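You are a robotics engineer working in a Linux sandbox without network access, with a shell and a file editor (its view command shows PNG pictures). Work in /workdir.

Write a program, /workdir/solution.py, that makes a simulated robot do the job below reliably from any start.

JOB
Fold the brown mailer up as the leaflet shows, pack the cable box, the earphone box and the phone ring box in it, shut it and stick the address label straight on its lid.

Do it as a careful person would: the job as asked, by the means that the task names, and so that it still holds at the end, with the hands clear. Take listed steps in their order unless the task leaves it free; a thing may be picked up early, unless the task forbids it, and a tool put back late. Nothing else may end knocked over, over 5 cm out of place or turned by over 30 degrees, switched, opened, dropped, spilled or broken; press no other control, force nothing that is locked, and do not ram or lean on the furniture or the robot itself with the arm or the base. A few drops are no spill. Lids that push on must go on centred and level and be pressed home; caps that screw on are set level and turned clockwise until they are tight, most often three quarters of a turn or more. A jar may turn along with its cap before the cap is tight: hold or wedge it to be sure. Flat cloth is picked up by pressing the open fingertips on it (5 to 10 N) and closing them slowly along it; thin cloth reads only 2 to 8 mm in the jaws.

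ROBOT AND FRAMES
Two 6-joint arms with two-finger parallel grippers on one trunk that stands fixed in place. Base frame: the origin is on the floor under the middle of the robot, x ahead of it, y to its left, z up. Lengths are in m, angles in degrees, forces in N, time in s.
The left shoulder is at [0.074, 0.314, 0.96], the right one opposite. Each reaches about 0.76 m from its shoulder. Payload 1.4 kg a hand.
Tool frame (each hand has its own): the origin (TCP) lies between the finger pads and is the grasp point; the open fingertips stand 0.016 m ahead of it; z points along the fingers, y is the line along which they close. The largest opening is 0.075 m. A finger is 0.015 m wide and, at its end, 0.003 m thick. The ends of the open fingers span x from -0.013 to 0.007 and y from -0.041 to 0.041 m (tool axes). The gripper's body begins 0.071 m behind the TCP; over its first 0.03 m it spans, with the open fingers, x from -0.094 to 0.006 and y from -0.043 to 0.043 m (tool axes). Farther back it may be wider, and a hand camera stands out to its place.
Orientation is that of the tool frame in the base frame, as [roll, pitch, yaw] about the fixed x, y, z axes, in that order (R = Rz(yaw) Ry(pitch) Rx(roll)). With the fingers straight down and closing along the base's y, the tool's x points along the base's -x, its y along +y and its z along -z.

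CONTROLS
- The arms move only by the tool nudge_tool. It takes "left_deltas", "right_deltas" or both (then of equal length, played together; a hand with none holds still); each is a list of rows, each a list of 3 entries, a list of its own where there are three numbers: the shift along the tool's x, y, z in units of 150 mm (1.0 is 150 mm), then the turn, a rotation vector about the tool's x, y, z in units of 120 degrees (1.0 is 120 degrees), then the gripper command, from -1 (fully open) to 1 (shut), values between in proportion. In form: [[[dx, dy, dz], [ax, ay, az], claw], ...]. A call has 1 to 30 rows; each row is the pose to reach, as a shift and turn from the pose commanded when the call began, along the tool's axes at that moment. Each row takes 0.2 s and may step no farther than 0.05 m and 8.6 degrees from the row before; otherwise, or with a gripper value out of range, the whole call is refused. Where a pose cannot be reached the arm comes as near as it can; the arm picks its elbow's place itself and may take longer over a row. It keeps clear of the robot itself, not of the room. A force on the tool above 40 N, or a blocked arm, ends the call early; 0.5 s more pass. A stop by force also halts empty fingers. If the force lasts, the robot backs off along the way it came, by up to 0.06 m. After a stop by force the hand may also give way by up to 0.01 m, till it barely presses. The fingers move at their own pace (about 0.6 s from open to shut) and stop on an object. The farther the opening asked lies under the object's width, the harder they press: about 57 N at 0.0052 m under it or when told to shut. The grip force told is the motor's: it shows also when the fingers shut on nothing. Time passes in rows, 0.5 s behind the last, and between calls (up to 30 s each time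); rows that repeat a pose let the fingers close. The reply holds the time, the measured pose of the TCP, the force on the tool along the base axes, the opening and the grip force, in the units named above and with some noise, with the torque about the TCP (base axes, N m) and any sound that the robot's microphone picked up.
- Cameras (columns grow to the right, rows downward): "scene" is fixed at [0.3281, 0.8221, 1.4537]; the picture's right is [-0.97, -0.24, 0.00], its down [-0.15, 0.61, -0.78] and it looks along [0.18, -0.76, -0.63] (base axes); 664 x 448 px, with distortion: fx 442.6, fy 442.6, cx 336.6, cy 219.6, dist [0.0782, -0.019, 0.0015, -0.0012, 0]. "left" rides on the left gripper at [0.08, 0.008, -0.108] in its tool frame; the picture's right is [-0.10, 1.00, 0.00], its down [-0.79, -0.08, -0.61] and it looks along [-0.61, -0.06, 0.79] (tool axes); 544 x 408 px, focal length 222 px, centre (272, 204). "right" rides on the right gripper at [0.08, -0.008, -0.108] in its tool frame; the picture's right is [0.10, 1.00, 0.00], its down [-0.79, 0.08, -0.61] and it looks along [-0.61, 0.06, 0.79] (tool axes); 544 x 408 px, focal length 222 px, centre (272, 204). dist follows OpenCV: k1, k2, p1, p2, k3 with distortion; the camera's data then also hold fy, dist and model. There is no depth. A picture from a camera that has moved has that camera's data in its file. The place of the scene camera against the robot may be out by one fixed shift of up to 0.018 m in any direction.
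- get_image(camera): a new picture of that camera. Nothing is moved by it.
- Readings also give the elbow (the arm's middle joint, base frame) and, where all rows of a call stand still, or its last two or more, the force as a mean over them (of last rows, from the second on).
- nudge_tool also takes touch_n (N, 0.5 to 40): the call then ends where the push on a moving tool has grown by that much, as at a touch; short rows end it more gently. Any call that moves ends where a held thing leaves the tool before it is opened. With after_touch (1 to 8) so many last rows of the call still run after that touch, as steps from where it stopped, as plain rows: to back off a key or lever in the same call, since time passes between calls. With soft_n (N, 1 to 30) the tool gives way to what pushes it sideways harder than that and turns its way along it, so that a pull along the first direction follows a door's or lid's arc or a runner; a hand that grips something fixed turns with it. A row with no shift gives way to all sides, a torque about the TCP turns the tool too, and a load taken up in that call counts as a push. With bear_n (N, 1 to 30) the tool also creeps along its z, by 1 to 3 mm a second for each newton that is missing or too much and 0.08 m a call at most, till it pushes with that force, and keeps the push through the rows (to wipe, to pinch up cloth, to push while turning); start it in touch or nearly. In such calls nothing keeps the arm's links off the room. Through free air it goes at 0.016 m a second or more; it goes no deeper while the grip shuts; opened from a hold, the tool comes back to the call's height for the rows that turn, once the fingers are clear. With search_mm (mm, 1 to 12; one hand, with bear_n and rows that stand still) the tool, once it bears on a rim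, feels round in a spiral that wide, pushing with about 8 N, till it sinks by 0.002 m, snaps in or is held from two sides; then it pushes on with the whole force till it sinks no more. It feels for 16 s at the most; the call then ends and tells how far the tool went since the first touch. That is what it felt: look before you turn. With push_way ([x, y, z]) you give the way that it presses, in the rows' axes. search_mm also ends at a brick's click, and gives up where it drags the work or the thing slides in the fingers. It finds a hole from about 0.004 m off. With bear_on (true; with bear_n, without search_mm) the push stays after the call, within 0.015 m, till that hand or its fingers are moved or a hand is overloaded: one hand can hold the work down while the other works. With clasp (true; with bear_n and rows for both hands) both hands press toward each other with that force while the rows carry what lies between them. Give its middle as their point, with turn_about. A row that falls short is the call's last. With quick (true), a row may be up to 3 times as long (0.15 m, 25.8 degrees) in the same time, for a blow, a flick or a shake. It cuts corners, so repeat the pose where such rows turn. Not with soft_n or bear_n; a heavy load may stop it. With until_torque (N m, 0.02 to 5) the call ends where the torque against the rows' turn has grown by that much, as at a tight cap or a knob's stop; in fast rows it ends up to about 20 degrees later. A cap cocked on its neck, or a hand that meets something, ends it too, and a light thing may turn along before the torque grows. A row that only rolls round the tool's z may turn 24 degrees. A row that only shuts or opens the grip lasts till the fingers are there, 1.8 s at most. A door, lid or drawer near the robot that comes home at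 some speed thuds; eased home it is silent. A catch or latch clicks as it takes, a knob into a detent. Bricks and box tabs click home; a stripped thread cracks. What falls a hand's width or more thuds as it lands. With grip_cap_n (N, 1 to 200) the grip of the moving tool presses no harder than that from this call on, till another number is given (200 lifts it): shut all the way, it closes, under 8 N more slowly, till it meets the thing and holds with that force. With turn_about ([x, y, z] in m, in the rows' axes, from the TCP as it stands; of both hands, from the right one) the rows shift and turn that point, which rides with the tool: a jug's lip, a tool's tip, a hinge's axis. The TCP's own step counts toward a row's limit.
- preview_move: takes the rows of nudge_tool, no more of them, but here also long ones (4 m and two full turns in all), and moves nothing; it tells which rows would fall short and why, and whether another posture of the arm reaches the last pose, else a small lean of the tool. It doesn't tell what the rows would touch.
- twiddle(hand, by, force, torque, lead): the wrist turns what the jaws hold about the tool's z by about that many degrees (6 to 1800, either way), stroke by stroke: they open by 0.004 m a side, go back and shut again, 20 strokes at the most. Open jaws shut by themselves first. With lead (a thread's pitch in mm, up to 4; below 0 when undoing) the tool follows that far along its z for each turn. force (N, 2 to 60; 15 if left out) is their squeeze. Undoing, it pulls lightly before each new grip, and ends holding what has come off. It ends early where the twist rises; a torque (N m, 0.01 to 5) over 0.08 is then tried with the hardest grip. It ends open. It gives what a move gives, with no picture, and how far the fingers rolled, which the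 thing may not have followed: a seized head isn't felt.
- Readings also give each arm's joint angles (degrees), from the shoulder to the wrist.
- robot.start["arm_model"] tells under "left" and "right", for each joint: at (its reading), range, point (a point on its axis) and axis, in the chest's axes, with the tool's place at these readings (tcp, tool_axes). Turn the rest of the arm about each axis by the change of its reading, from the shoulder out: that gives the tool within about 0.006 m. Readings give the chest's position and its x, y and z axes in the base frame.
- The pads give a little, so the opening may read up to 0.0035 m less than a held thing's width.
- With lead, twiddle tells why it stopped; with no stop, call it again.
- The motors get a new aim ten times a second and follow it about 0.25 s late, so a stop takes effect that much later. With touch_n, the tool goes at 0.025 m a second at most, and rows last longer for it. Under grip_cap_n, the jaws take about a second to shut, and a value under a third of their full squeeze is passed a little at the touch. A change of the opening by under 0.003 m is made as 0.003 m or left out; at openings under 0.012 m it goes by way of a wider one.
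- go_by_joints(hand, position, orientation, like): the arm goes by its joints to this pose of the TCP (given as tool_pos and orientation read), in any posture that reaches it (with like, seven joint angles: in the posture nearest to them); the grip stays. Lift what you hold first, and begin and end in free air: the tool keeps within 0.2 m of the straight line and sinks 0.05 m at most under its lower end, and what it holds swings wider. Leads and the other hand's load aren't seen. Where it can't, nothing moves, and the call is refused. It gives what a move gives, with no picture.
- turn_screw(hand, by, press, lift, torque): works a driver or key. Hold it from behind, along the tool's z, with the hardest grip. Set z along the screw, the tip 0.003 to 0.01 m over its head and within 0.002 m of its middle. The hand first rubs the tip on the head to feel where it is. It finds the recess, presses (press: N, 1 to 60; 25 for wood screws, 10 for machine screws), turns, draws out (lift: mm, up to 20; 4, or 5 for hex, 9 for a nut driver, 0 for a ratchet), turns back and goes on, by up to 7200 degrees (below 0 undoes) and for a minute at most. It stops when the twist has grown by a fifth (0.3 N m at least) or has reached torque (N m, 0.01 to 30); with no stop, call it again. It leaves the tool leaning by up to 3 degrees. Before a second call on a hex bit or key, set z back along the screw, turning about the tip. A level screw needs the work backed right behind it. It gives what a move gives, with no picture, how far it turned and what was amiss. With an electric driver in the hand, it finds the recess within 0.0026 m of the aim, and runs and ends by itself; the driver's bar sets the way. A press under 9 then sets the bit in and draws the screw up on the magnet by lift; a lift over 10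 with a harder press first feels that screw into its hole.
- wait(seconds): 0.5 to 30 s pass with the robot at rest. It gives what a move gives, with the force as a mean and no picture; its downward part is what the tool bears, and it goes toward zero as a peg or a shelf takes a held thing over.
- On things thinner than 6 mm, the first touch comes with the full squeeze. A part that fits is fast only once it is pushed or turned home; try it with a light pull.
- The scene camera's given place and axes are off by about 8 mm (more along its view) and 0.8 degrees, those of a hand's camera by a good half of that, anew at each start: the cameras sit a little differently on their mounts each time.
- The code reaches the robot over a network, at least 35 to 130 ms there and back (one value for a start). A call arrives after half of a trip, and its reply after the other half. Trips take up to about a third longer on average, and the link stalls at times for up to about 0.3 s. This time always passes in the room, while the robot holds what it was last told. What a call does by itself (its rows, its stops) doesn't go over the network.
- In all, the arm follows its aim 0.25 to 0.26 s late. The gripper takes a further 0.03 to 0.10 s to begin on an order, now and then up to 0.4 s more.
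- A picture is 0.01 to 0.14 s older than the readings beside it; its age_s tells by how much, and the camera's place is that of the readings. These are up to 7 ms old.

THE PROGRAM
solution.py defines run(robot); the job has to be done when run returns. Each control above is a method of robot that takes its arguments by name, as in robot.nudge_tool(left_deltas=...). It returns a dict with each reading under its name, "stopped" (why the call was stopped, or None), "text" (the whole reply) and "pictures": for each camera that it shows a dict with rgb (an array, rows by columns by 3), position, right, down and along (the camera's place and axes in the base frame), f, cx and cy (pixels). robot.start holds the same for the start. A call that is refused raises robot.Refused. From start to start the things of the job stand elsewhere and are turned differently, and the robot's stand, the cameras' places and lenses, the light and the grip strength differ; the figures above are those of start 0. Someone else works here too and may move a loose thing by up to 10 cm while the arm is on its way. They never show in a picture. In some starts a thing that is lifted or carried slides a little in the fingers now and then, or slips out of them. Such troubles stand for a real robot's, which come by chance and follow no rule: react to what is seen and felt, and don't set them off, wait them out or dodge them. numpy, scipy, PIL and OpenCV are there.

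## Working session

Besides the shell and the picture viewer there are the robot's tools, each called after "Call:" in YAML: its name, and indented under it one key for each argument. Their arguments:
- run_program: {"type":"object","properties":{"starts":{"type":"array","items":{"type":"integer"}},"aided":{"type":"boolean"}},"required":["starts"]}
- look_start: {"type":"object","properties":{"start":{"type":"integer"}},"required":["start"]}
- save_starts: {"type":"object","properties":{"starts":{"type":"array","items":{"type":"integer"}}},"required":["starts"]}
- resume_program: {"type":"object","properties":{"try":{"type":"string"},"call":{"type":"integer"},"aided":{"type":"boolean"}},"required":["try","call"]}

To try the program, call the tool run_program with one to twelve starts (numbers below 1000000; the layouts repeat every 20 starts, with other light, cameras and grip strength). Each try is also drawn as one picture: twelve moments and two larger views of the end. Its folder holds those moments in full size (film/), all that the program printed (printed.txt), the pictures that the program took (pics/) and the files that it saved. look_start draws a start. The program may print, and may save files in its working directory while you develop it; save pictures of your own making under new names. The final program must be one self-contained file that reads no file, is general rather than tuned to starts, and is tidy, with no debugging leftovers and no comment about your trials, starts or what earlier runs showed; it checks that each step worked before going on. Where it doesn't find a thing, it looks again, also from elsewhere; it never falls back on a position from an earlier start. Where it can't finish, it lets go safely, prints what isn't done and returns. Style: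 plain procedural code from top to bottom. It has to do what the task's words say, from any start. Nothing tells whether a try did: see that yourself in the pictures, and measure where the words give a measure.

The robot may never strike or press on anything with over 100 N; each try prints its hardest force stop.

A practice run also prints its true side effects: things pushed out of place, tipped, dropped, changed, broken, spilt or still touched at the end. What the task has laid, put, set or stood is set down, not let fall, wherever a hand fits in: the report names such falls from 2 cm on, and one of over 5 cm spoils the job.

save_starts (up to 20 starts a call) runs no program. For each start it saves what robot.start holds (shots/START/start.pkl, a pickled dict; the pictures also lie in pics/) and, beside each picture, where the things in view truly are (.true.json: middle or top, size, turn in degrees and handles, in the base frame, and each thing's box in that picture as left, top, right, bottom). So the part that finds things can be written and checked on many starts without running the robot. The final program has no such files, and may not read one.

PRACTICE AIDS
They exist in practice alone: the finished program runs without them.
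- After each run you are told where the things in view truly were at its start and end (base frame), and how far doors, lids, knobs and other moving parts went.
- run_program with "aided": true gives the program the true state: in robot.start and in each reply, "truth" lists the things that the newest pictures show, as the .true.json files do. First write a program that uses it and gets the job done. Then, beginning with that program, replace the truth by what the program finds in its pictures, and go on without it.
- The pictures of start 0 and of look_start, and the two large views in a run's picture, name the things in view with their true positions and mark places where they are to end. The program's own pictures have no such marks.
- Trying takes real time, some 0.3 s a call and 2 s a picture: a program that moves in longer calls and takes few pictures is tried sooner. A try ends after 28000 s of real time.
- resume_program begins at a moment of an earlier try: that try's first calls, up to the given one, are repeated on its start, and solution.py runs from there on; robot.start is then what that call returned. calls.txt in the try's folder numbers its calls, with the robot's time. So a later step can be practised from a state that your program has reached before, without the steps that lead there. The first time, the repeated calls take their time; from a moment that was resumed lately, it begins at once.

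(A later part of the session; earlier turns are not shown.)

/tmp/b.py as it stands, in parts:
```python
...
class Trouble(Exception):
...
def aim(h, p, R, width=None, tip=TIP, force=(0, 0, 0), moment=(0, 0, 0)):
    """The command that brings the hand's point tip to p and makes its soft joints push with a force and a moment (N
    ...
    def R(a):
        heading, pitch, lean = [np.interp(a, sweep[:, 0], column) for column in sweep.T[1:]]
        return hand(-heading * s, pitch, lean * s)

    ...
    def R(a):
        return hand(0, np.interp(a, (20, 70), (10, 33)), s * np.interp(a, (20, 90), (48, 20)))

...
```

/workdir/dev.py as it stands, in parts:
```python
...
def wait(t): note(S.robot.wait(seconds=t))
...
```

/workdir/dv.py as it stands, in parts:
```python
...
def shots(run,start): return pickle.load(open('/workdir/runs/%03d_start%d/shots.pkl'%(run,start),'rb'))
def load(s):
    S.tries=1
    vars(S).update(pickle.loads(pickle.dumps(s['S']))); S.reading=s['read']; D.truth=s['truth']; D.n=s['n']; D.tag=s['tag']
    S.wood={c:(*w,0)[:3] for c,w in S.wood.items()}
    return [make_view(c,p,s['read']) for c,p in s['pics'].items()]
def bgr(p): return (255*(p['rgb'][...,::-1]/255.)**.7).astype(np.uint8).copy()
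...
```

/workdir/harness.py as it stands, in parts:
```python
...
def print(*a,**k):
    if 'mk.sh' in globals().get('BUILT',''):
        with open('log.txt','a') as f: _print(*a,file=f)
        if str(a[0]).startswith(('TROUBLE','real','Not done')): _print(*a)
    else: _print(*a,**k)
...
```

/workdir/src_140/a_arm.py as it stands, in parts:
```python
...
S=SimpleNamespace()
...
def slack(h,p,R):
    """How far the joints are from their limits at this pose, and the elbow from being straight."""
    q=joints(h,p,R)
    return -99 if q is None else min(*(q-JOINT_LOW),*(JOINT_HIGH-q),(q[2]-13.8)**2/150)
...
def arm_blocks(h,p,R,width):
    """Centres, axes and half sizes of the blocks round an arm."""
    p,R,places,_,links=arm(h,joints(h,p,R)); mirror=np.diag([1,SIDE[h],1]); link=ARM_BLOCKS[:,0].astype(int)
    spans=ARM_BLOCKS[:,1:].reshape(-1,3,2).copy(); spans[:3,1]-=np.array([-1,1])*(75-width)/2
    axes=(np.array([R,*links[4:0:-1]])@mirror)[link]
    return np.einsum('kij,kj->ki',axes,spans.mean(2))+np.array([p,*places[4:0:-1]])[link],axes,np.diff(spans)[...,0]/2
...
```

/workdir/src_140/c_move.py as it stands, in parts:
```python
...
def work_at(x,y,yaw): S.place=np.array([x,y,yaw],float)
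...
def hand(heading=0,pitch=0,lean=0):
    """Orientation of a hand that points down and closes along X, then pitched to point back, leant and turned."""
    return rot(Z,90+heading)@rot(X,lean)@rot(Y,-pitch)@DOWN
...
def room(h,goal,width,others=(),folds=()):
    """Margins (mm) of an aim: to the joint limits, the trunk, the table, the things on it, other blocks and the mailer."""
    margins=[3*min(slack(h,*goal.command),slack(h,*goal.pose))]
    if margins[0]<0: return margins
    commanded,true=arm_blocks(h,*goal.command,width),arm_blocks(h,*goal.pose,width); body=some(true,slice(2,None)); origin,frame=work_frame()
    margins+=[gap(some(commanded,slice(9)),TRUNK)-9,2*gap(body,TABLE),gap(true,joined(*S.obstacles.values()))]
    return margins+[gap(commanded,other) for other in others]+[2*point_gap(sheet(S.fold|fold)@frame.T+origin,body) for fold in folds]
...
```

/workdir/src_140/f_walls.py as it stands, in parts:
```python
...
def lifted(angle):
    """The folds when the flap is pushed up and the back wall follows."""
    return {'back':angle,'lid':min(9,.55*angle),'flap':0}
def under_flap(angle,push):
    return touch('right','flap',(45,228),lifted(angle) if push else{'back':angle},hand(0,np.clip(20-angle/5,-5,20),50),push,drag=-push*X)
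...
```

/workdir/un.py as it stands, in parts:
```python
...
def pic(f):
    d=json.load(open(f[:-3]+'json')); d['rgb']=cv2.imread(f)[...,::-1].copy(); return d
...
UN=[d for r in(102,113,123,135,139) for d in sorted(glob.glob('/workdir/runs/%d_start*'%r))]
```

Call:
run_program:
  starts: [804,718]
  aided: true

```text
start 804: the program ran to its end; ended at 162 s after 166 calls; force stops 0; side effects: none; picture: runs/141_start804/film.png
truly, at the start (base frame, m): brown mailer middle [0.274, -0.079, 0.751], turned -81.0 degrees; cable box middle [0.29, 0.231, 0.762], turned 160.0 degrees; brown mailer inside top [0.278, -0.079, 0.753], turned -81.0 degrees; earphone box middle [0.321, 0.303, 0.762], turned 152.0 degrees; phone ring box middle [0.352, 0.375, 0.762], turned 163.0 degrees; address label middle [0.361, -0.415, 0.825], turned -90.0 degrees; brown mailer back wall middle [0.353, -0.067, 0.751], turned to -0.0 degrees (shut 90.0, open 0.0); brown mailer right back ear middle [0.369, -0.173, 0.751], turned to 0.0 degrees (shut 90.0, open 0.0); picking tray middle [0.321, 0.303, 0.757], turned 157.0 degrees; brown mailer right outer wall middle [0.292, -0.196, 0.751], turned to -0.0 degrees (shut 90.0, open 0.0); brown mailer right wall top middle [0.297, -0.227, 0.751], turned to -0.0 degrees (shut 90.0, open 0.0); brown mailer front wall middle [0.195, -0.092, 0.751], turned to 0.0 degrees (shut 90.0, open 0.0); brown mailer right front ear middle [0.213, -0.198, 0.751], turned to -0.0 degrees (shut 90.0, open 0.0); brown mailer lid middle [0.431, -0.054, 0.751], turned to -0.0 degrees (shut 90.0, open 0.0); brown mailer right lid wing middle [0.447, -0.151, 0.751], turned to 0.0 degrees (shut 90.0, open 0.0); brown mailer right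 inner wall middle [0.302, -0.259, 0.751], turned to -0.0 degrees (shut 90.0, open 0.0)
truly, at the end (base frame, m): brown mailer middle [0.285, -0.044, 0.752], turned -97.0 degrees; cable box middle [0.29, 0.233, 0.762], turned 159.0 degrees; brown mailer inside top [0.289, -0.045, 0.753], turned -97.0 degrees; earphone box middle [0.321, 0.304, 0.762], turned 151.0 degrees; phone ring box middle [0.352, 0.376, 0.762], turned 162.0 degrees; address label middle [0.361, -0.415, 0.825], turned -90.0 degrees; brown mailer right lid wing middle [0.345, -0.151, 0.858], turned to 0.0 degrees (shut 90.0, open 0.0); brown mailer tuck flap middle [0.371, -0.055, 0.931], turned to 1.4 degrees (shut 90.0, open 0.0); brown mailer lid middle [0.357, -0.054, 0.857], turned to 1.4 degrees (shut 90.0, open 0.0); brown mailer right back ear middle [0.328, -0.158, 0.778], turned to -0.6 degrees (shut 90.0, open 0.0); brown mailer back wall middle [0.342, -0.052, 0.78], turned to 78.0 degrees (shut 90.0, open 0.0); brown mailer right outer wall middle [0.27, -0.161, 0.752], turned to 0.1 degrees (shut 90.0, open 0.0); brown mailer right wall top middle [0.266, -0.193, 0.752], turned to -0.1 degrees (shut 90.0, open 0.0); brown mailer right inner wall middle [0.262, -0.224, 0.752], turned to -0.1 degrees (shut 90.0, open 0.0); brown mailer left lid wing middle [0.37, 0.044, 0.858], turned to 0.0 degrees (shut 90.0, open 0.0); picking tray middle [0.321, 0.304, 0.757], turned 156.0 degrees
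truly, parts that move: brown mailer back wall turns from 90 (shut) to 0 (open) degrees: -0 at the start, -0 to 78 on the way, 78 at the end; brown mailer right back ear turns from 90 (shut) to 0 (open) degrees: 0 at the start, -0.6 to 0 on the way, -0.6 at the end; brown mailer right outer wall turns from 90 (shut) to 0 (open) degrees: -0 at the start, -0 to 0.1 on the way, 0.1 at the end; brown mailer right wall top turns from 90 (shut) to 0 (open) degrees: -0 at the start, -0.1 to -0 on the way, -0.1 at the end; brown mailer front wall turns from 90 (shut) to 0 (open) degrees: 0 at the start, 0 to 0 on the way, 0 at the end; brown mailer right front ear turns from 90 (shut) to 0 (open) degrees: -0 at the start, -0 to -0 on the way, 0 at the end; brown mailer lid turns from 90 (shut) to 0 (open) degrees: -0 at the start, -1.9 to 11.6 on the way, 1.4 at the end; brown mailer right lid wing turns from 90 (shut) to 0 (open) degrees: 0 at the start, 0 to 0 on the way, 0 at the end
real 256 s, began 03:11:46

start 718: the program ran to its end; ended at 158 s after 166 calls; force stops 0; side effects: none; picture: runs/141_start718/film.png
truly, at the start (base frame, m): brown mailer middle [0.229, -0.068, 0.751], turned -92.0 degrees; cable box middle [0.383, 0.416, 0.762], turned 9.0 degrees; brown mailer inside top [0.233, -0.068, 0.753], turned -92.0 degrees; earphone box middle [0.391, 0.338, 0.762], turned 1.0 degrees; phone ring box middle [0.399, 0.26, 0.762], turned 12.0 degrees; address label middle [0.361, -0.365, 0.825], turned -90.0 degrees; brown mailer back wall middle [0.309, -0.07, 0.751], turned to -0.0 degrees (shut 90.0, open 0.0); brown mailer right back ear middle [0.305, -0.177, 0.751], turned to 0.0 degrees (shut 90.0, open 0.0); brown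 mailer left back ear middle [0.31, 0.038, 0.751], turned to 0.0 degrees (shut 90.0, open 0.0); brown mailer lid middle [0.388, -0.072, 0.751], turned to -0.0 degrees (shut 90.0, open 0.0); brown mailer right outer wall middle [0.225, -0.185, 0.751], turned to -0.0 degrees (shut 90.0, open 0.0); brown mailer front wall middle [0.148, -0.065, 0.751], turned to -0.0 degrees (shut 90.0, open 0.0); brown mailer left outer wall middle [0.232, 0.05, 0.751], turned to -0.0 degrees (shut 90.0, open 0.0); brown mailer right wall top middle [0.225, -0.217, 0.751], turned to -0.0 degrees (shut 90.0, open 0.0); brown mailer right lid wing middle [0.386, -0.17, 0.751], turned to 0.0 degrees (shut 90.0, open 0.0); brown mailer left lid wing middle [0.391, 0.026, 0.751], turned to 0.0 degrees (shut 90.0, open 0.0)
truly, at the end (base frame, m): brown mailer middle [0.281, -0.011, 0.751], turned -85.0 degrees; cable box middle [0.383, 0.416, 0.762], turned 9.0 degrees; brown mailer inside top [0.285, -0.01, 0.753], turned -85.0 degrees; earphone box middle [0.391, 0.338, 0.762], turned 1.0 degrees; phone ring box middle [0.399, 0.26, 0.762], turned 12.0 degrees; address label middle [0.361, -0.365, 0.825], turned -90.0 degrees; brown mailer right lid wing middle [0.361, -0.102, 0.858], turned to 0.0 degrees (shut 90.0, open 0.0); brown mailer tuck flap middle [0.366, -0.004, 0.932], turned to 1.4 degrees (shut 90.0, open 0.0); brown mailer lid middle [0.353, -0.005, 0.858], turned to 1.4 degrees (shut 90.0, open 0.0); brown mailer right back ear middle [0.348, -0.113, 0.778], turned to -1.2 degrees (shut 90.0, open 0.0); brown mailer back wall middle [0.338, -0.006, 0.78], turned to 78.4 degrees (shut 90.0, open 0.0); brown mailer right outer wall middle [0.291, -0.128, 0.752], turned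 to 0.1 degrees (shut 90.0, open 0.0); brown mailer right wall top middle [0.294, -0.16, 0.752], turned to -0.1 degrees (shut 90.0, open 0.0); brown mailer right inner wall middle [0.297, -0.191, 0.752], turned to -0.1 degrees (shut 90.0, open 0.0); brown mailer left lid wing middle [0.345, 0.093, 0.858], turned to 0.0 degrees (shut 90.0, open 0.0); leaflet middle [0.695, -0.055, 0.883], turned -82.0 degrees
truly, parts that move: brown mailer back wall turns from 90 (shut) to 0 (open) degrees: -0 at the start, -0 to 78.4 on the way, 78.4 at the end; brown mailer right back ear turns from 90 (shut) to 0 (open) degrees: 0 at the start, -1.2 to 0 on the way, -1.2 at the end; brown mailer left back ear turns from 90 (shut) to 0 (open) degrees: 0 at the start, -1.2 to 0 on the way, -1.2 at the end; brown mailer lid turns from 90 (shut) to 0 (open) degrees: -0 at the start, -1.9 to 11.5 on the way, 1.4 at the end; brown mailer right outer wall turns from 90 (shut) to 0 (open) degrees: -0 at the start, -0 to 0.1 on the way, 0.1 at the end; brown mailer front wall turns from 90 (shut) to 0 (open) degrees: -0 at the start, -0 to -0 on the way, 0 at the end; brown mailer left outer wall turns from 90 (shut) to 0 (open) degrees: -0 at the start, -0 to 0.8 on the way, 0 at the end; brown mailer right wall top turns from 90 (shut) to 0 (open) degrees: -0 at the start, -0.1 to -0 on the way, -0.1 at the end
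real 242 s, began 03:11:46
```

```bash
cd /workdir; cp snap/final_f.py solution.py; for s in 804 718; do d=$(ls -d runs/141_start$s); cat $d/log.txt | cut -c1-200 | head -50; grep -n "pin\|push_flap" $d/trace.txt | head -24; done
```

```text
== 0 calibrate call 1 t 1
  1 mailer 392/22 [281 -76 -81   0   1   0] e [7 3 0] z -7 tilt 0 
  2 calibrate 238/7 [274 -79 -81] e [ 2 -1  0] 
== 1 survey call 32 t 19
  5 label 44/0 [ 358 -419  -91   75] e [-3 -4 -1] z 67 tilt 0 
  6 tray 135/3 [333 306  66   0] 
  7 leaflet 67/14 [586 -93 -95] 
== 2 square_up call 50 t 25
  10 drag 171/10 [282 -53 -96] e [ 2 -5 -1] 
  12 drag 210/8 [283 -45 -99] e [ 1 -5 -1] 
== 3 lift_flap call 85 t 58
   peek 14 lift_flap [283 -45 -99] z752 tilt 0 back=27 lid=12
  15 lift_flap 178/7 [283 -45 -99] e [ 0 -6 -1] front=-0(+5) back=8(+0) 
== 4 push_flap call 120 t 93
   peek 16 push_flap [285 -44 -97] z751 tilt 0 back=77 lid=9
  17 push_flap 162/7 [285 -44 -97] e [ 1 -6 -1] back=40(+0) 
== 5 fold_back call 142 t 126
   peek 18 fold_back [285 -44 -97] z752 tilt 0 back=135
  19 fold_back 239/8 [285 -44 -97] e [ 1 -6 -1] back=78(-0) 
== 6 end call 166 t 162
real 256 s, began 03:11:46
27:87 pin:611 l [-89  38  18] F[ 0 -1  0] w74.9 r [277  34 230] F[-1  0  0] w0.0
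28:89 pin:611 l [-91  35   4] F[0 0 2] w74.9 r [277  34 230] F[-1  0  0] w0.0
29:91 pin:612 l [-91  30   0] F[ 0  1 28] w74.9 r [277  34 230] F[-1  0  0] w0.0
39:114 unpin:614 l [-94  27  83] F[ 0 -1  0] w74.9 r [ 76 189 100] F[-1  0  0] w59.8
42:122 push_flap:742 l [-94  23  80] F[0 1 0] w74.9 r [ 99 225  71] F[ 0 -2  0] w0.0
43:124 pin:611 l [-57  -3  17] F[-1 -2  1] w55.9 r [ 99 225  71] F[0 0 1] w0.0
44:126 pin:611 l [-60  -8   6] F[-2 -2  8] w55.9 r [ 99 226  71] F[ 1 -1  0] w0.0
45:128 pin:612 l [-67 -11   2] F[ 0  0 26] w55.9 r [ 99 226  71] F[-1 -1  0] w0.0
46:130 push_flap:744 l [-68 -11   1] F[ 0  0 24] w55.9 r [ 56 228   3] F[ 3 -1  1] w0.0
47:132 push_flap:744 l [-68 -11   1] F[ 0 -1 25] w55.9 r [ 46  85 174] F[ 1  3 -1] w0.0
48:133 push_flap:744 l [-69 -11   1] F[ 0  0 26] w55.9 r [ 46  85 174] F[ 1  1 -1] w0.0
49:136 push_flap:745 l [-69 -11   1] F[ 1 -1 25] w55.9 r [ 43 228  37] F[ 0 -1  1] w0.0
50:138 unpin:614 l [-94 -13  79] F[0 1 0] w55.9 r [ 44 230  37] F[ 0 -1  0] w0.0
52:144 pin:611 l [-176    6   20] F[ 0 -1  2] w74.9 r [ 53 227  36] F[0 0 0] w0.0
53:146 pin:611 l [-178    2    5] F[-1 -2  5] w74.9 r [ 53 227  36] F[0 0 1] w0.0
54:148 pin:612 l [-183    0    3] F[ 0  0 24] w74.9 r [ 53 227  36] F[ 0 -1 -1] w0.0
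60:160 unpin:614 l [-210   -2   81] F[ 1 -1 -1] w74.9 r [117 150 141] F[0 0 0] w0.0
== 0 calibrate call 1 t 1
  1 mailer 239/6 [227 -64 -92   0   1   0] e [-2  4  0] z -7 tilt 0 
  2 calibrate 154/4 [229 -68 -92] e [ 2  1 -1] 
== 1 survey call 32 t 18
  5 label 81/0 [ 352 -371  -92   75] e [-9 -6 -2] z 67 tilt 0 
  6 tray 120/0 [421 331  94   0] 
  7 leaflet 93/3 [611 -86 -85] 
== 2 square_up call 50 t 24
  10 drag 124/5 [276 -22 -86] e [ 6 -3 -2] 
  12 drag 167/3 [279 -12 -87] e [ 4 -4 -3] 
== 3 lift_flap call 85 t 55
   peek 14 lift_flap [279 -12 -87] z752 tilt 0 back=26 lid=12
  15 lift_flap 110/3 [279 -12 -87] e [ 5 -5 -3] back=8(+0) 
== 4 push_flap call 120 t 90
   peek 16 push_flap [281 -11 -85] z751 tilt 0 back=78 lid=9
  17 push_flap 88/4 [281 -11 -85] e [ 4 -6 -3] back=40(+0) 
== 5 fold_back call 142 t 122
   peek 18 fold_back [281 -11 -85] z752 tilt 0 back=135
  19 fold_back 135/2 [281 -11 -85] e [ 4 -6 -3] back=78(+0) 
== 6 end call 166 t 158
real 242 s, began 03:11:46
27:87 pin:611 l [-88  37  17] F[0 0 1] w74.7 r [312 -15 231] F[0 1 0] w0.0
28:89 pin:611 l [-90  36   7] F[ 0 -1  5] w74.4 r [312 -15 232] F[-1  0  0] w0.0
29:91 pin:612 l [-93  31   6] F[ 0  1 30] w74.4 r [312 -15 232] F[0 0 0] w0.0
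39:114 unpin:614 l [-92  23  82] F[-1  0 -1] w74.7 r [ 76 190 100] F[0 0 1] w60.3
42:122 push_flap:742 l [-93  21  79] F[0 0 0] w74.7 r [100 224  73] F[ 0 -1  0] w0.0
43:124 pin:611 l [-58  -5  16] F[0 0 0] w55.5 r [100 224  73] F[ 0 -1  1] w0.0
44:126 pin:611 l [-63  -9   6] F[-3 -4  9] w55.5 r [100 224  73] F[ 0 -2  1] w0.0
45:128 pin:612 l [-73  -7   0] F[-1  1 26] w55.5 r [100 224  73] F[0 0 0] w0.0
46:130 push_flap:744 l [-73  -7   0] F[-1  2 25] w55.5 r [ 57 227   3] F[ 5 -2  2] w0.0
47:132 push_flap:744 l [-75  -8  -1] F[ 0  0 23] w55.5 r [ 47  83 172] F[1 3 0] w0.0
48:133 push_flap:744 l [-75  -8  -1] F[-1  0 25] w55.5 r [ 46  82 172] F[1 1 1] w0.0
49:136 push_flap:745 l [-75  -8  -1] F[ 0  0 25] w55.5 r [ 43 228  39] F[0 0 0] w0.0
50:138 unpin:614 l [-100  -10   77] F[ 0  0 -1] w55.5 r [ 44 229  39] F[0 0 0] w0.0
52:144 pin:611 l [-189    4   17] F[-1  1  0] w74.7 r [ 54 226  38] F[1 0 0] w0.0
53:146 pin:611 l [-192    2    5] F[-1  0  6] w74.4 r [ 54 226  38] F[0 0 0] w0.0
54:148 pin:612 l [-196    0    4] F[ 0  1 21] w74.4 r [ 54 226  38] F[0 0 1] w0.0
60:160 unpin:614 l [-216   -2   81] F[1 0 0] w74.7 r [115 154 148] F[-1 -1  1] w0.0
```

```bash
cd /workdir; awk '$1>85 && $1<175 && $4!="preview_move"{printf "%s:%s:%s ",$1,$2,substr($4,1,5)}' runs/140_start804/calls.txt; echo; cat > probe.py <<'E'
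def run(robot):
    r=robot.start; print(r['text'][:1500])
    for c in('scene','left','right'): robot.get_image(camera=c)
    for k in range(3):
        r=robot.wait(seconds=1); print(r['left_tool_pos'],r['left_ft_force'],r['right_tool_pos'],r['right_ft_force'],r['stopped'])
E
cp probe.py solution.py
```

```text
86:54.5:nudge 88:56.3:nudge 89:66.8:wait 91:68.0:nudge 93:70.0:nudge 95:72.0:nudge 96:72.1:get_i 97:72.1:get_i 98:72.2:get_i 100:73.9:nudge 102:77.8:nudge 104:79.6:nudge 106:82.0:nudge 108:84.6:nudge 110:88.1:nudge 112:91.1:nudge 114:94.3:nudge 116:96.5:nudge 117:97.4:go_by 118:98.2:go_by 120:99.0:nudge 121:99.1:get_i 122:99.2:get_i 123:99.2:get_i 125:110.2:nudge 127:112.5:nudge 128:112.6:get_i 129:112.7:get_i 130:112.7:get_i 135:114.3:nudge 140:116.9:nudge 145:118.0:nudge 148:121.2:nudge 150:124.5:nudge 152:126.1:nudge 153:127.0:go_by 154:128.0:go_by 156:128.8:nudge 157:128.8:get_i 158:128.9:get_i 159:129.0:get_i 161:139.9:nudge 163:142.2:nudge 164:142.3:get_i 165:142.3:get_i 166:142.4:get_i 171:143.8:nudge 
```

Call:
resume_program:
  try: "140_start804"
  call: 110
  aided: true

```text
start 804: the program ran to its end; ended at 93 s after 6 calls; force stops 1, the hardest at 40 N; side effects: ob box is still touched; ob box flap is still touched; picture: runs/142_start804/film.png
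truly, at the start (base frame, m): brown mailer middle [0.274, -0.079, 0.751], turned -81.0 degrees; cable box middle [0.29, 0.231, 0.762], turned 160.0 degrees; brown mailer inside top [0.278, -0.079, 0.753], turned -81.0 degrees; earphone box middle [0.321, 0.303, 0.762], turned 152.0 degrees; phone ring box middle [0.352, 0.375, 0.762], turned 163.0 degrees; address label middle [0.361, -0.415, 0.825], turned -90.0 degrees; brown mailer back wall middle [0.353, -0.067, 0.751], turned to -0.0 degrees (shut 90.0, open 0.0); brown mailer right back ear middle [0.369, -0.173, 0.751], turned to 0.0 degrees (shut 90.0, open 0.0); picking tray middle [0.321, 0.303, 0.757], turned 157.0 degrees; brown mailer right outer wall middle [0.292, -0.196, 0.751], turned to -0.0 degrees (shut 90.0, open 0.0); brown mailer right wall top middle [0.297, -0.227, 0.751], turned to -0.0 degrees (shut 90.0, open 0.0); brown mailer front wall middle [0.195, -0.092, 0.751], turned to 0.0 degrees (shut 90.0, open 0.0); brown mailer right front ear middle [0.213, -0.198, 0.751], turned to -0.0 degrees (shut 90.0, open 0.0); brown mailer lid middle [0.431, -0.054, 0.751], turned to -0.0 degrees (shut 90.0, open 0.0); brown mailer right lid wing middle [0.447, -0.151, 0.751], turned to 0.0 degrees (shut 90.0, open 0.0); brown mailer right inner wall middle [0.302, -0.259, 0.751], turned to -0.0 degrees (shut 90.0, open 0.0)
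truly, at the end (base frame, m): brown mailer middle [0.229, -0.024, 0.753], turned -115.0 degrees; brown mailer inside top [0.232, -0.026, 0.754], turned -115.0 degrees; earphone box middle [0.321, 0.303, 0.762], turned 152.0 degrees; phone ring box middle [0.352, 0.375, 0.762], turned 163.0 degrees; address label middle [0.361, -0.415, 0.825], turned -90.0 degrees; brown mailer tuck flap middle [0.353, -0.08, 0.915], turned to 1.6 degrees (shut 90.0, open 0.0); brown mailer left outer wall middle [0.278, 0.083, 0.752], turned to 0.6 degrees (shut 90.0, open 0.0); brown mailer left back ear middle [0.333, 0.047, 0.776], turned to 0.1 degrees (shut 90.0, open 0.0); brown mailer back wall middle [0.289, -0.052, 0.778], turned to 58.0 degrees (shut 90.0, open 0.0); brown mailer left wall top middle [0.291, 0.112, 0.753], turned to 0.4 degrees (shut 90.0, open 0.0); brown mailer lid middle [0.323, -0.067, 0.848], turned to 5.0 degrees (shut 90.0, open 0.0); brown mailer left front ear middle [0.202, 0.107, 0.752], turned to 1.4 degrees (shut 90.0, open 0.0); brown mailer right lid wing middle [0.283, -0.156, 0.848], turned to -0.0 degrees (shut 90.0, open 0.0); brown mailer front wall middle [0.156, 0.009, 0.752], turned to 1.3 degrees (shut 90.0, open 0.0); brown mailer left lid wing middle [0.364, 0.023, 0.848], turned to 0.0 degrees (shut 90.0, open 0.0); brown mailer left inner wall middle [0.304, 0.141, 0.753], turned to 0.1 degrees (shut 90.0, open 0.0)
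truly, parts that move: brown mailer back wall turns from 90 (shut) to 0 (open) degrees: -0 at the start, -0 to 58.7 on the way, 58 at the end; brown mailer right back ear turns from 90 (shut) to 0 (open) degrees: 0 at the start, 0 to 0 on the way, 0 at the end; brown mailer right outer wall turns from 90 (shut) to 0 (open) degrees: -0 at the start, -0 to -0 on the way, 0 at the end; brown mailer right wall top turns from 90 (shut) to 0 (open) degrees: -0 at the start, -0 to -0 on the way, 0 at the end; brown mailer front wall turns from 90 (shut) to 0 (open) degrees: 0 at the start, 0 to 1.4 on the way, 1.3 at the end; brown mailer right front ear turns from 90 (shut) to 0 (open) degrees: -0 at the start, -0 to -0 on the way, 0 at the end; brown mailer lid turns from 90 (shut) to 0 (open) degrees: -0 at the start, -1.9 to 11.5 on the way, 5 at the end; brown mailer right lid wing turns from 90 (shut) to 0 (open) degrees: 0 at the start, 0 to 0 on the way, -0 at the end
clock: 88.1
left_tool_pos: [0.274, 0.0185, 0.7712]
left_orientation: [-178.1, 35.6, 86.0]
left_ft_force: [0.8, -0.6, 0.1]
left_moment: [-0.05, -0.04, 0.01]
left_gripper_width: 0.0559
left_finger_force: 0.0
left_joint angles: [44.6, 24.8, 0.0, 131.3, 0.3, 62.4, -44.1]
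left_elbow: [0.153, 0.208, 1.1999]
right_tool_pos: [0.3531, -0.1228, 0.9394]
right_orientation: [127.7, 3.3, 169.1]
right_ft_force: [0.3, -0.5, -0.3]
right_moment: [0.04, 0.01, 0.0]
right_gripper_width: 0.0
right_finger_force: 40.5
right_joint angles: [7.6, 6.7, 0.0, 123.3, 25.0, 42.4, 28.1]
right_elbow: [0.11, -0.2931, 1.222]
right joints allow a turn about the tool's z of: [90.0, -150.0]
chest position: [-0.0001, 0.0, 0.96]
chest axes: [[1.0, 0.0, 0.0], [0.0, 1.0, 0.0001], [0.0, -0.0001, 1.0]]
stops so far: 1, the hardest at 40 N
stopped in row 12 (left hand): the force on the tool passed its limit at 40 N (the readings are from after the stop); the commanded pose is now the measured one
[0.2724, 0.0219, 0.7698] [-0.9, -0.5, 1.1] [0.3527, -0.1226, 0.9395] [0.3, -1.2, -0.2] None
[0.2724, 0.022, 0.7697] [0.4, 0.0, 0.5] [0.3528, -0.1226, 0.9395] [-1.3, -0.6, -0.4] None
[0.2724, 0.0221, 0.7696] [-0.2, 0.1, 0.9] [0.3528, -0.1226, 0.9395] [-0.1, -0.3, -0.2] None
```

Call:
resume_program:
  try: "140_start804"
  call: 108
  aided: true

```text
start 804: the program ran to its end; ended at 90 s after 6 calls; force stops 0; side effects: ob box is still touched; ob box flap is still touched; picture: runs/143_start804/film.png
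truly, at the start (base frame, m): brown mailer middle [0.274, -0.079, 0.751], turned -81.0 degrees; cable box middle [0.29, 0.231, 0.762], turned 160.0 degrees; brown mailer inside top [0.278, -0.079, 0.753], turned -81.0 degrees; earphone box middle [0.321, 0.303, 0.762], turned 152.0 degrees; phone ring box middle [0.352, 0.375, 0.762], turned 163.0 degrees; address label middle [0.361, -0.415, 0.825], turned -90.0 degrees; brown mailer back wall middle [0.353, -0.067, 0.751], turned to -0.0 degrees (shut 90.0, open 0.0); brown mailer right back ear middle [0.369, -0.173, 0.751], turned to 0.0 degrees (shut 90.0, open 0.0); picking tray middle [0.321, 0.303, 0.757], turned 157.0 degrees; brown mailer right outer wall middle [0.292, -0.196, 0.751], turned to -0.0 degrees (shut 90.0, open 0.0); brown mailer right wall top middle [0.297, -0.227, 0.751], turned to -0.0 degrees (shut 90.0, open 0.0); brown mailer front wall middle [0.195, -0.092, 0.751], turned to 0.0 degrees (shut 90.0, open 0.0); brown mailer right front ear middle [0.213, -0.198, 0.751], turned to -0.0 degrees (shut 90.0, open 0.0); brown mailer lid middle [0.431, -0.054, 0.751], turned to -0.0 degrees (shut 90.0, open 0.0); brown mailer right lid wing middle [0.447, -0.151, 0.751], turned to 0.0 degrees (shut 90.0, open 0.0); brown mailer right inner wall middle [0.302, -0.259, 0.751], turned to -0.0 degrees (shut 90.0, open 0.0)
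truly, at the end (base frame, m): brown mailer middle [0.274, -0.05, 0.751], turned -95.0 degrees; brown mailer inside top [0.278, -0.051, 0.753], turned -95.0 degrees; earphone box middle [0.321, 0.303, 0.762], turned 152.0 degrees; phone ring box middle [0.352, 0.375, 0.762], turned 163.0 degrees; address label middle [0.361, -0.415, 0.825], turned -90.0 degrees; brown mailer left outer wall middle [0.285, 0.067, 0.752], turned to 0.0 degrees (shut 90.0, open 0.0); brown mailer right lid wing middle [0.423, -0.163, 0.765], turned to -0.0 degrees (shut 90.0, open 0.0); brown mailer tuck flap middle [0.506, -0.072, 0.773], turned to 0.0 degrees (shut 90.0, open 0.0); brown mailer left front ear middle [0.205, 0.064, 0.752], turned to 0.0 degrees (shut 90.0, open 0.0); brown mailer left wall top middle [0.288, 0.099, 0.752], turned to 0.2 degrees (shut 90.0, open 0.0); brown mailer left back ear middle [0.362, 0.049, 0.755], turned to 0.0 degrees (shut 90.0, open 0.0); brown mailer lid middle [0.432, -0.065, 0.765], turned to -1.8 degrees (shut 90.0, open 0.0); brown mailer front wall middle [0.194, -0.043, 0.752], turned to 0.0 degrees (shut 90.0, open 0.0); brown mailer left inner wall middle [0.291, 0.13, 0.752], turned to -0.0 degrees (shut 90.0, open 0.0); brown mailer back wall middle [0.354, -0.058, 0.755], turned to 7.8 degrees (shut 90.0, open 0.0); brown mailer right back ear middle [0.342, -0.165, 0.755], turned to 0.0 degrees (shut 90.0, open 0.0)
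truly, parts that move: brown mailer back wall turns from 90 (shut) to 0 (open) degrees: -0 at the start, -0 to 26.5 on the way, 7.8 at the end; brown mailer right back ear turns from 90 (shut) to 0 (open) degrees: 0 at the start, 0 to 0 on the way, 0 at the end; brown mailer right outer wall turns from 90 (shut) to 0 (open) degrees: -0 at the start, -0 to -0 on the way, 0 at the end; brown mailer right wall top turns from 90 (shut) to 0 (open) degrees: -0 at the start, -0 to -0 on the way, 0 at the end; brown mailer front wall turns from 90 (shut) to 0 (open) degrees: 0 at the start, 0 to 0 on the way, 0 at the end; brown mailer right front ear turns from 90 (shut) to 0 (open) degrees: -0 at the start, -0 to -0 on the way, 0 at the end; brown mailer lid turns from 90 (shut) to 0 (open) degrees: -0 at the start, -1.9 to 11.5 on the way, -1.8 at the end; brown mailer right lid wing turns from 90 (shut) to 0 (open) degrees: 0 at the start, 0 to 0 on the way, -0 at the end
clock: 84.6
left_tool_pos: [0.2692, 0.0307, 0.7634]
left_orientation: [-177.3, 32.5, 86.2]
left_ft_force: [0.7, -1.5, 23.4]
left_moment: [-0.11, 0.08, 0.14]
left_gripper_width: 0.0559
left_finger_force: 0.0
left_joint angles: [44.6, 25.4, 0.0, 131.6, 2.6, 64.1, -45.2]
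left_elbow: [0.155, 0.206, 1.1989]
right_tool_pos: [0.4866, -0.1473, 0.7746]
right_orientation: [125.1, 10.7, 158.2]
right_ft_force: [-1.0, -3.3, 1.7]
right_moment: [0.04, 0.02, 0.03]
right_gripper_width: 0.0
right_finger_force: 40.5
right_joint angles: [2.4, 46.3, 0.0, 112.6, -16.4, 45.4, 34.5]
right_elbow: [0.271, -0.2911, 1.142]
right joints allow a turn about the tool's z of: [80.0, -160.0]
chest position: [-0.0003, -0.0001, 0.96]
chest axes: [[1.0, 0.0, 0.0003], [0.0, 1.0, 0.0001], [-0.0003, -0.0001, 1.0]]
[0.2692, 0.0307, 0.7634] [-0.4, -1.2, 24.7] [0.4867, -0.1472, 0.7748] [-1.3, -3.1, 2.1] None
[0.2692, 0.0307, 0.7634] [0.6, -0.6, 24.2] [0.4868, -0.1471, 0.7748] [-0.8, -3.8, 2.3] None
[0.2692, 0.0307, 0.7634] [-0.8, -0.6, 24.5] [0.4869, -0.1471, 0.7748] [-1.0, -2.3, 1.0] None
```

```bash
cd /workdir; cp snap/final_f.py solution.py; ls runs | tail -3
```

```text
141_start804
142_start804
143_start804
```

```bash
cd /workdir; python3 - <<'E'
from un import *
I=[]
for d in('runs/143_start804','runs/142_start804'):
    fs=sorted(glob.glob(d+'/pics/*.png'))[-3:]; print(fs)
    I.append(np.hstack([cv2.resize(bgr(pic(f)),(600,430)) for f in fs]))
cv2.imwrite('v/b.png',np.vstack(I))
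E
sed -n 68,100p src/a_arm.py | cut -c1-700; python3 - <<'E'
from dv import *
for st in(804,718):
    sh=shots(141,st); s=sh[15]; load(s); print(st,S.place,S.flat_place)
E
```

```text
['runs/143_start804/pics/123_scene.png', 'runs/143_start804/pics/124_left.png', 'runs/143_start804/pics/125_right.png']
['runs/142_start804/pics/125_scene.png', 'runs/142_start804/pics/126_left.png', 'runs/142_start804/pics/127_right.png']
FINGER_SECTIONS=np.array([(-70,-80,24),(-53,-62,22),(-43,-53,18.5),(-33,-44,14.5),(-24,-36,10.5),(-15.5,-29,7),(-8,-23,5.2),(-1,-16.8,4.3),(5,-11.4,3.6),(10,-6.9,3.3),(13,-1.5,3.2),(16,1,3.2)])
def finger_points():
    """Points spread over the finger on the side of +y, with the jaws shut."""
    points=[]
    for z in np.arange(16,-70,-2.5):
        x0,thick=[np.interp(z,FINGER_SECTIONS[:,0],c) for c in FINGER_SECTIONS.T[1:]]
        for x in np.linspace(x0,6.5,int((6.5-x0)/4)+2): points+=[(x,0,z),(x,thick*(.35+.65*(x-x0)/(6.5-x0)),z)]
    return np.array(points)
FINGER=finger_points()
def arm_blocks(h,p,R,width):
    """Centres, axes and half sizes of the blocks round an arm."""
    p,R,places,_,links=arm(h,joints(h,p,R)); mirror=np.diag([1,SIDE[h],1]); link=ARM_BLOCKS[:,0].astype(int)
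    spans=ARM_BLOCKS[:,1:].reshape(-1,3,2).copy(); spans[:3,1]-=np.array([-1,1])*(75-width)/2
    axes=(np.array([R,*links[4:0:-1]])@mirror)[link]
    return np.einsum('kij,kj->ki',axes,spans.mean(2))+np.array([p,*places[4:0:-1]])[link],axes,np.diff(spans)[...,0]/2
def blocks(*spans,origin=(0,0,0),R=np.eye(3)):
    """Blocks from their spans along the axes of a frame."""
    spans=np.array(spans,float).reshape(-1,3,2)
    return spans.mean(2)@R.T+origin,np.tile(R,(len(spans),1,1)),np.diff(spans)[...,0]/2
def some(shape,part): return tuple(x[part] for x in shape)
def joined(*shapes): return tuple(np.concatenate(x) for x in zip(*shapes))
def gap(a,b):
    """Least distance between two sets of blocks, by separating axes."""
    A,B=np.broadcast_arrays(a[1].transpose(0,2,1)[:,None],b[1].transpose(0,2,1)[None])
    axes=np.concatenate([A,B,np.cross(A[:,:,:,None],B[:,:,None]).reshape(*A.shape[:2],9,3)],2)
    length=np.linalg.norm(axes,axis=-1,keepdims=True); axes=np.where(length>1e-3,axes/(length+1e-9),axes[:,:,:1])
    apart=abs(axes@(a[0][:,None]-b[0])[...,None])[...,0]
    return (apart-(abs(axes@a[1][:,None])*a[2][:,None,None]).sum(-1)-(abs(axes@b[1][None])*b[2][None,:,None]).sum(-1)).max(2).min()
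TRUNK=blocks((-100,156,-500,500,740,850),(0,135,-365,-235,740,1000),(0,135,235,365,740,1000))
TABLE=blocks((150,1000,-900,900,700,TABLE_TOP))
def mailer_panels():
    """Each panel of the flat mailer: its parent, a point on its hinge, the way it folds up, and its outline."""
    def mirrored(*half): return [*half,*[(-x,y) for x,y in half[::-1]]]
804 [283.3 -50.7 -99.8] [ 285.  -50. -100.]
718 [283.6 -16.6 -89.8] [285. -10. -90.]
```

View /workdir/v/b.png

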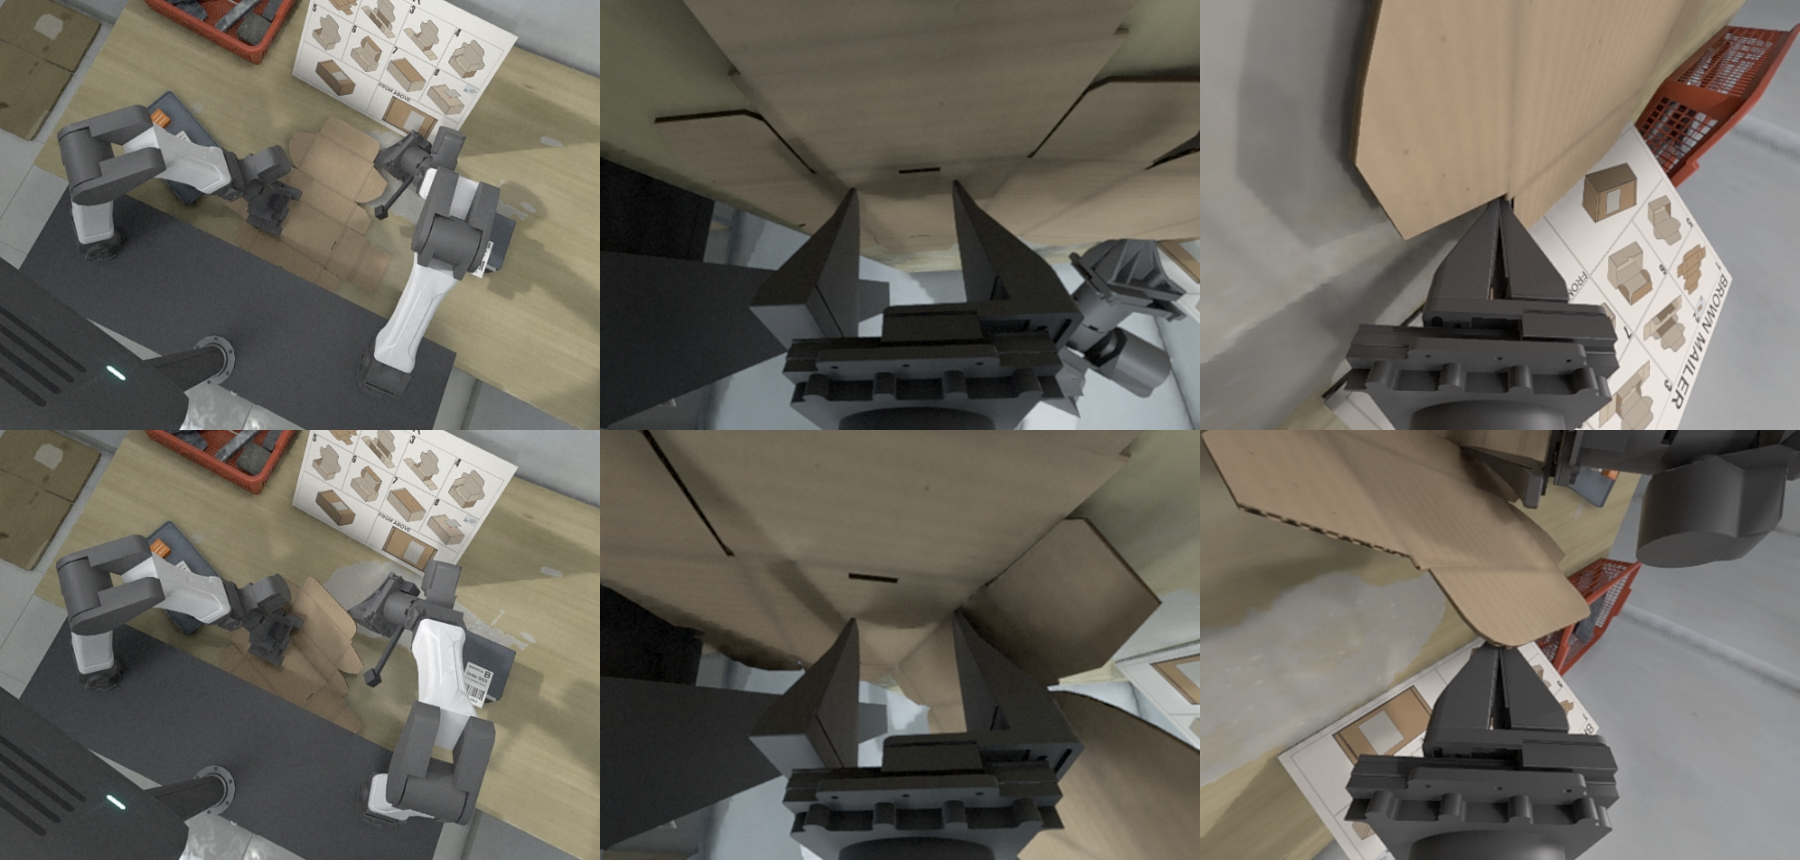

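```bash
cd /workdir; cat > k39.py <<'E'
from dv import *
import dv
def choice(place):
    work_at(*place); h='left'; s=-1; path=[under_flap(a,1) for a in(50,78)]; folds=[lifted(80)]
    others=[arm_blocks('right',*g.command,0) for g in path if slack('right',*g.command)>-20]; force=(0,1,-25); R={}
    for y in(0,-5):
        for heading in(0,45,90):
            for pitch in(5,10,15,25,35):
                try: m=room(h,aim(h,np.array([-58,y,3.]),hand(heading*s,pitch),force=force),56,others,folds)+[9]
                except Trouble: continue
                R[y,heading,pitch]=(min(m)+.02*np.minimum(m,40).sum(),np.round(m))
    k=sorted(R,key=lambda k:-R[k][0])[:4]
    print(place,*['%s %.0f %s'%(a,R[a][0],R[a][1].astype(int)) for a in k[:3]],sep='  ')
for st,y,yaw in((804,-50,-96),(718,-15,-89)):
    load(shots(141,st)[15])
    for x in(268,272,276,280,284,290,300,320): choice((x,y,yaw))
E
python3 k39.py; grep -n "push_flap\|pin:" runs/138_start618/trace.txt | head -12; python3 - <<'E'
from un import *
import re
for d in UN+sorted(glob.glob('/workdir/runs/140_*')):
    t=open(d+'/printed.txt').read()
    if t.count('\n')>1: print(d[-12:],' / '.join(l[:70] for l in t.splitlines()[:3]))
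E
```

```text
(268, -50, -96)  (-5, 90, 35) 0 [114  10  62  28 173 114  -4   9]  (-5, 90, 10) -6 [180  24 129  68  81  39 -11   9]  (0, 90, 35) -7 [117  14  62  27 169 114 -11   9]
(272, -50, -96)  (-5, 90, 35) 0 [116  13  62  27 174 114  -4   9]  (0, 90, 35) -7 [119  18  62  26 169 114 -11   9]  (-5, 90, 10) -7 [179  27 129  68  80  39 -11   9]
(276, -50, -96)  (-5, 90, 35) 1 [119  17  62  26 174 114  -3   9]  (0, 90, 35) -6 [122  21  62  24 169 114 -10   9]  (-5, 90, 10) -6 [178  31 129  68  80  39 -11   9]
(280, -50, -96)  (-5, 90, 35) 1 [121  20  62  24 174 114  -3   9]  (-5, 90, 10) -6 [177  35 129  68  79  39 -11   9]  (0, 90, 35) -6 [124  25  62  23 170 114 -10   9]
(284, -50, -96)  (-5, 90, 35) 1 [123  24  62  23 175 114  -3   9]  (-5, 90, 10) -6 [176  38 129  68  79  39 -10   9]  (0, 90, 35) -6 [127  29  62  22 170 114 -10   9]
(290, -50, -96)  (-5, 90, 35) 1 [127  30  62  21 175 114  -3   9]  (-5, 90, 10) -5 [173  44 129  68  79  38 -10   9]  (0, 90, 35) -6 [131  34  62  20 170 114 -10   9]
(300, -50, -96)  (-5, 90, 35) 2 [133  39  62  18 175 114  -3   9]  (0, 45, 25) -4 [140  -5 110  76 142 104  -8   9]  (-5, 45, 25) -5 [137  -9 110  77 146 108  -1   9]
(320, -50, -96)  (-5, 45, 25) 3 [148   9 110  69 143 107  -1   9]  (-5, 90, 35) 2 [147  57  62  15 177 115  -2   9]  (0, 45, 25) -4 [151  13 110  68 139 103  -8   9]
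(268, -15, -89)  (-5, 90, 5) 5 [170  30 132  77  47   5   1   9]  (-5, 90, 10) -3 [159  24 129  67  67  24  -7   9]  (-5, 90, 35) -4 [ 91  -8  62  66 164 106  -6   9]
(272, -15, -89)  (-5, 90, 5) 3 [169  33 132  77  47   5  -1   9]  (-5, 90, 35) -2 [ 93  -4  62  62 164 106  -6   9]  (-5, 90, 10) -4 [161  27 129  67  67  24  -9   9]
(276, -15, -89)  (-5, 90, 5) 2 [168  37 132  77  46   5  -2   9]  (-5, 90, 35) -1 [ 96  -1  62  58 164 106  -6   9]  (-5, 90, 15) -4 [148  24 125  59  88  42  -9   9]
(280, -15, -89)  (-5, 90, 5) 0 [167  40 132  77  45   5  -4   9]  (-5, 90, 35) -1 [ 98   3  62  54 164 106  -5   9]  (-5, 90, 15) -4 [150  28 125  57  88  41  -8   9]
(284, -15, -89)  (-5, 90, 35) -1 [100   6  62  50 164 106  -5   9]  (-5, 90, 5) -1 [166  44 132  77  46   5  -5   9]  (-5, 90, 15) -3 [152  31 125  57  88  41  -8   9]
(290, -15, -89)  (-5, 90, 35) -0 [104  12  62  44 164 106  -5   9]  (-5, 90, 15) -3 [156  37 125  57  88  40  -7   9]  (-5, 90, 5) -3 [165  49 132  77  46   5  -7   9]
(300, -15, -89)  (-5, 90, 35) 0 [110  21  62  34 164 106  -4   9]  (-5, 90, 10) -5 [172  52 129  67  67  22 -10   9]  (-5, 90, 15) -6 [161  45 125  57  88  39 -10   9]
(320, -15, -89)  (-5, 90, 35) 1 [123  39  62  17 162 106  -3   9]  (-5, 0, 15) -2 [174  -6 125 103  82  37  -6   9]  (0, 45, 25) -4 [132  -5 110 100 120  86  -8   9]
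27:87 pin:609 l [-89  38  19] F[ 0 -1  0] w75.1 r [311 -17 232] F[0 1 0] w0.0
28:89 pin:609 l [-92  36   5] F[ 1 -1  3] w75.1 r [311 -17 232] F[-1  0  0] w0.0
29:91 pin:610 l [-95  31   0] F[ 0  0 29] w75.1 r [311 -17 232] F[0 0 0] w0.0
40:116 unpin:612 l [-92  26  81] F[ 1  0 -2] w75.1 r [ 74 193 101] F[0 0 0] w60.3
43:124 push_flap:740 l [-94  24  78] F[1 0 0] w75.1 r [101 225  75] F[ 1 -2  1] w0.0
44:126 pin:609 l [-58  -3  17] F[0 0 0] w56.0 r [101 226  76] F[ 0 -1  0] w0.0
45:128 pin:609 l [-64  -7   5] F[-4 -3 10] w56.0 r [101 226  76] F[0 0 0] w0.0
46:130 pin:610 l [-74  -7  -1] F[-1  0 28] w56.0 r [101 226  76] F[0 0 0] w0.0
47:132 push_flap:742 l [-74  -7  -1] F[ 1  1 25] w56.0 r [ 55 228   3] F[ 2 -1  2] w0.0
48:134 push_flap:742 l [-75  -6  -1] F[-1  0 24] w56.0 r [ 46  80 173] F[ 1 -2 -1] w0.0
49:135 push_flap:742 l [-75  -6  -1] F[ 0  0 25] w56.0 r [ 46  80 174] F[1 1 0] w0.0
50:138 push_flap:743 l [-75  -6  -1] F[ 1  0 24] w56.0 r [ 43 230  40] F[ 1 -3  0] w0.0
102_start103 fold_wing, try 1: the mailer was not seen clearly. / The mailer is folded, packed, shut and labelled.
102_start104 pack, try 1: the phone ring box slipped out. / The mailer is folded, packed, shut and labelled.
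102_start114 crease_side, try 1: the right side did not come up. / The mailer is folded, packed, shut and labelled.
102_start117 pack, try 1: the phone ring box slipped out. / The mailer is folded, packed, shut and labelled.
113_start409 pack, try 1: the cable box is not between the fingers. / pack, try 2: the cable box is not between the fingers. / pack, try 3: the cable box is not between the fingers.
113_start411 push_flap, try 1: a move was stopped: stopped in row 3 (left hand): th / The mailer is folded, packed, shut and labelled.
113_start412 push_flap, try 1: a move was stopped: stopped in row 2 (left hand): th / The mailer is folded, packed, shut and labelled.
113_start419 push_flap, try 1: a move was stopped: stopped in row 2 (left hand): th / The mailer is folded, packed, shut and labelled.
123_start501 pack, try 1: the cable box slipped out. / pack, try 2: the cable box slipped out. / pack, try 3: the cable box slipped out.
123_start508 push_flap, try 1: a hand gave way: stopped (left hand): the force on t / The mailer is folded, packed, shut and labelled.
123_start511 roll_side, try 1: a move was stopped: stopped in row 2 (right hand): t / The mailer is folded, packed, shut and labelled.
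123_start515 pack, try 1: left hand would fall short: row 2 (row 2: the arm would m / pack, try 2: left hand would fall short: row 4, 5 (row 4: the arm woul / pack, try 3: left hand would fall short: row 4, 5 (row 4: the arm woul
135_start617 pack, try 1: the phone ring box slipped out. / The mailer is folded, packed, shut and labelled.
135_start618 roll_side, try 1: a move was stopped: stopped in row 2 (left hand): th / roll_side, try 2: left hand would fall short: row 6, 7, 8, 9 (row 6: j / roll_side, try 3: left hand would fall short: row 6, 7, 8, 9 (row 6: j
139_start701 survey, try 1: the leaflet was not found. / survey, try 2: the leaflet was not found. / survey, try 3: the leaflet was not found.
139_start706 shut_lid, try 1: the lid does not stay shut. / The mailer is folded, packed, shut and labelled.
139_start718 push_flap, try 1: a move was stopped: stopped in row 12 (left hand): t / push_flap, try 2: a move was stopped: None. / The right hand did not get clear: a move was stopped: None.
140_start701 survey, try 1: the leaflet was not found. / The mailer is folded, packed, shut and labelled.
140_start801 survey, try 1: the leaflet was not found. / The mailer is folded, packed, shut and labelled.
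140_start804 push_flap, try 1: a move was stopped: stopped in row 12 (left hand): t / push_flap, try 2: a move was stopped: out of reach. / push_flap, try 3: a move was stopped: out of reach.
140_start818 stick_label, try 1: the mailer does not lie square. / The mailer is folded, packed, shut and labelled.
```

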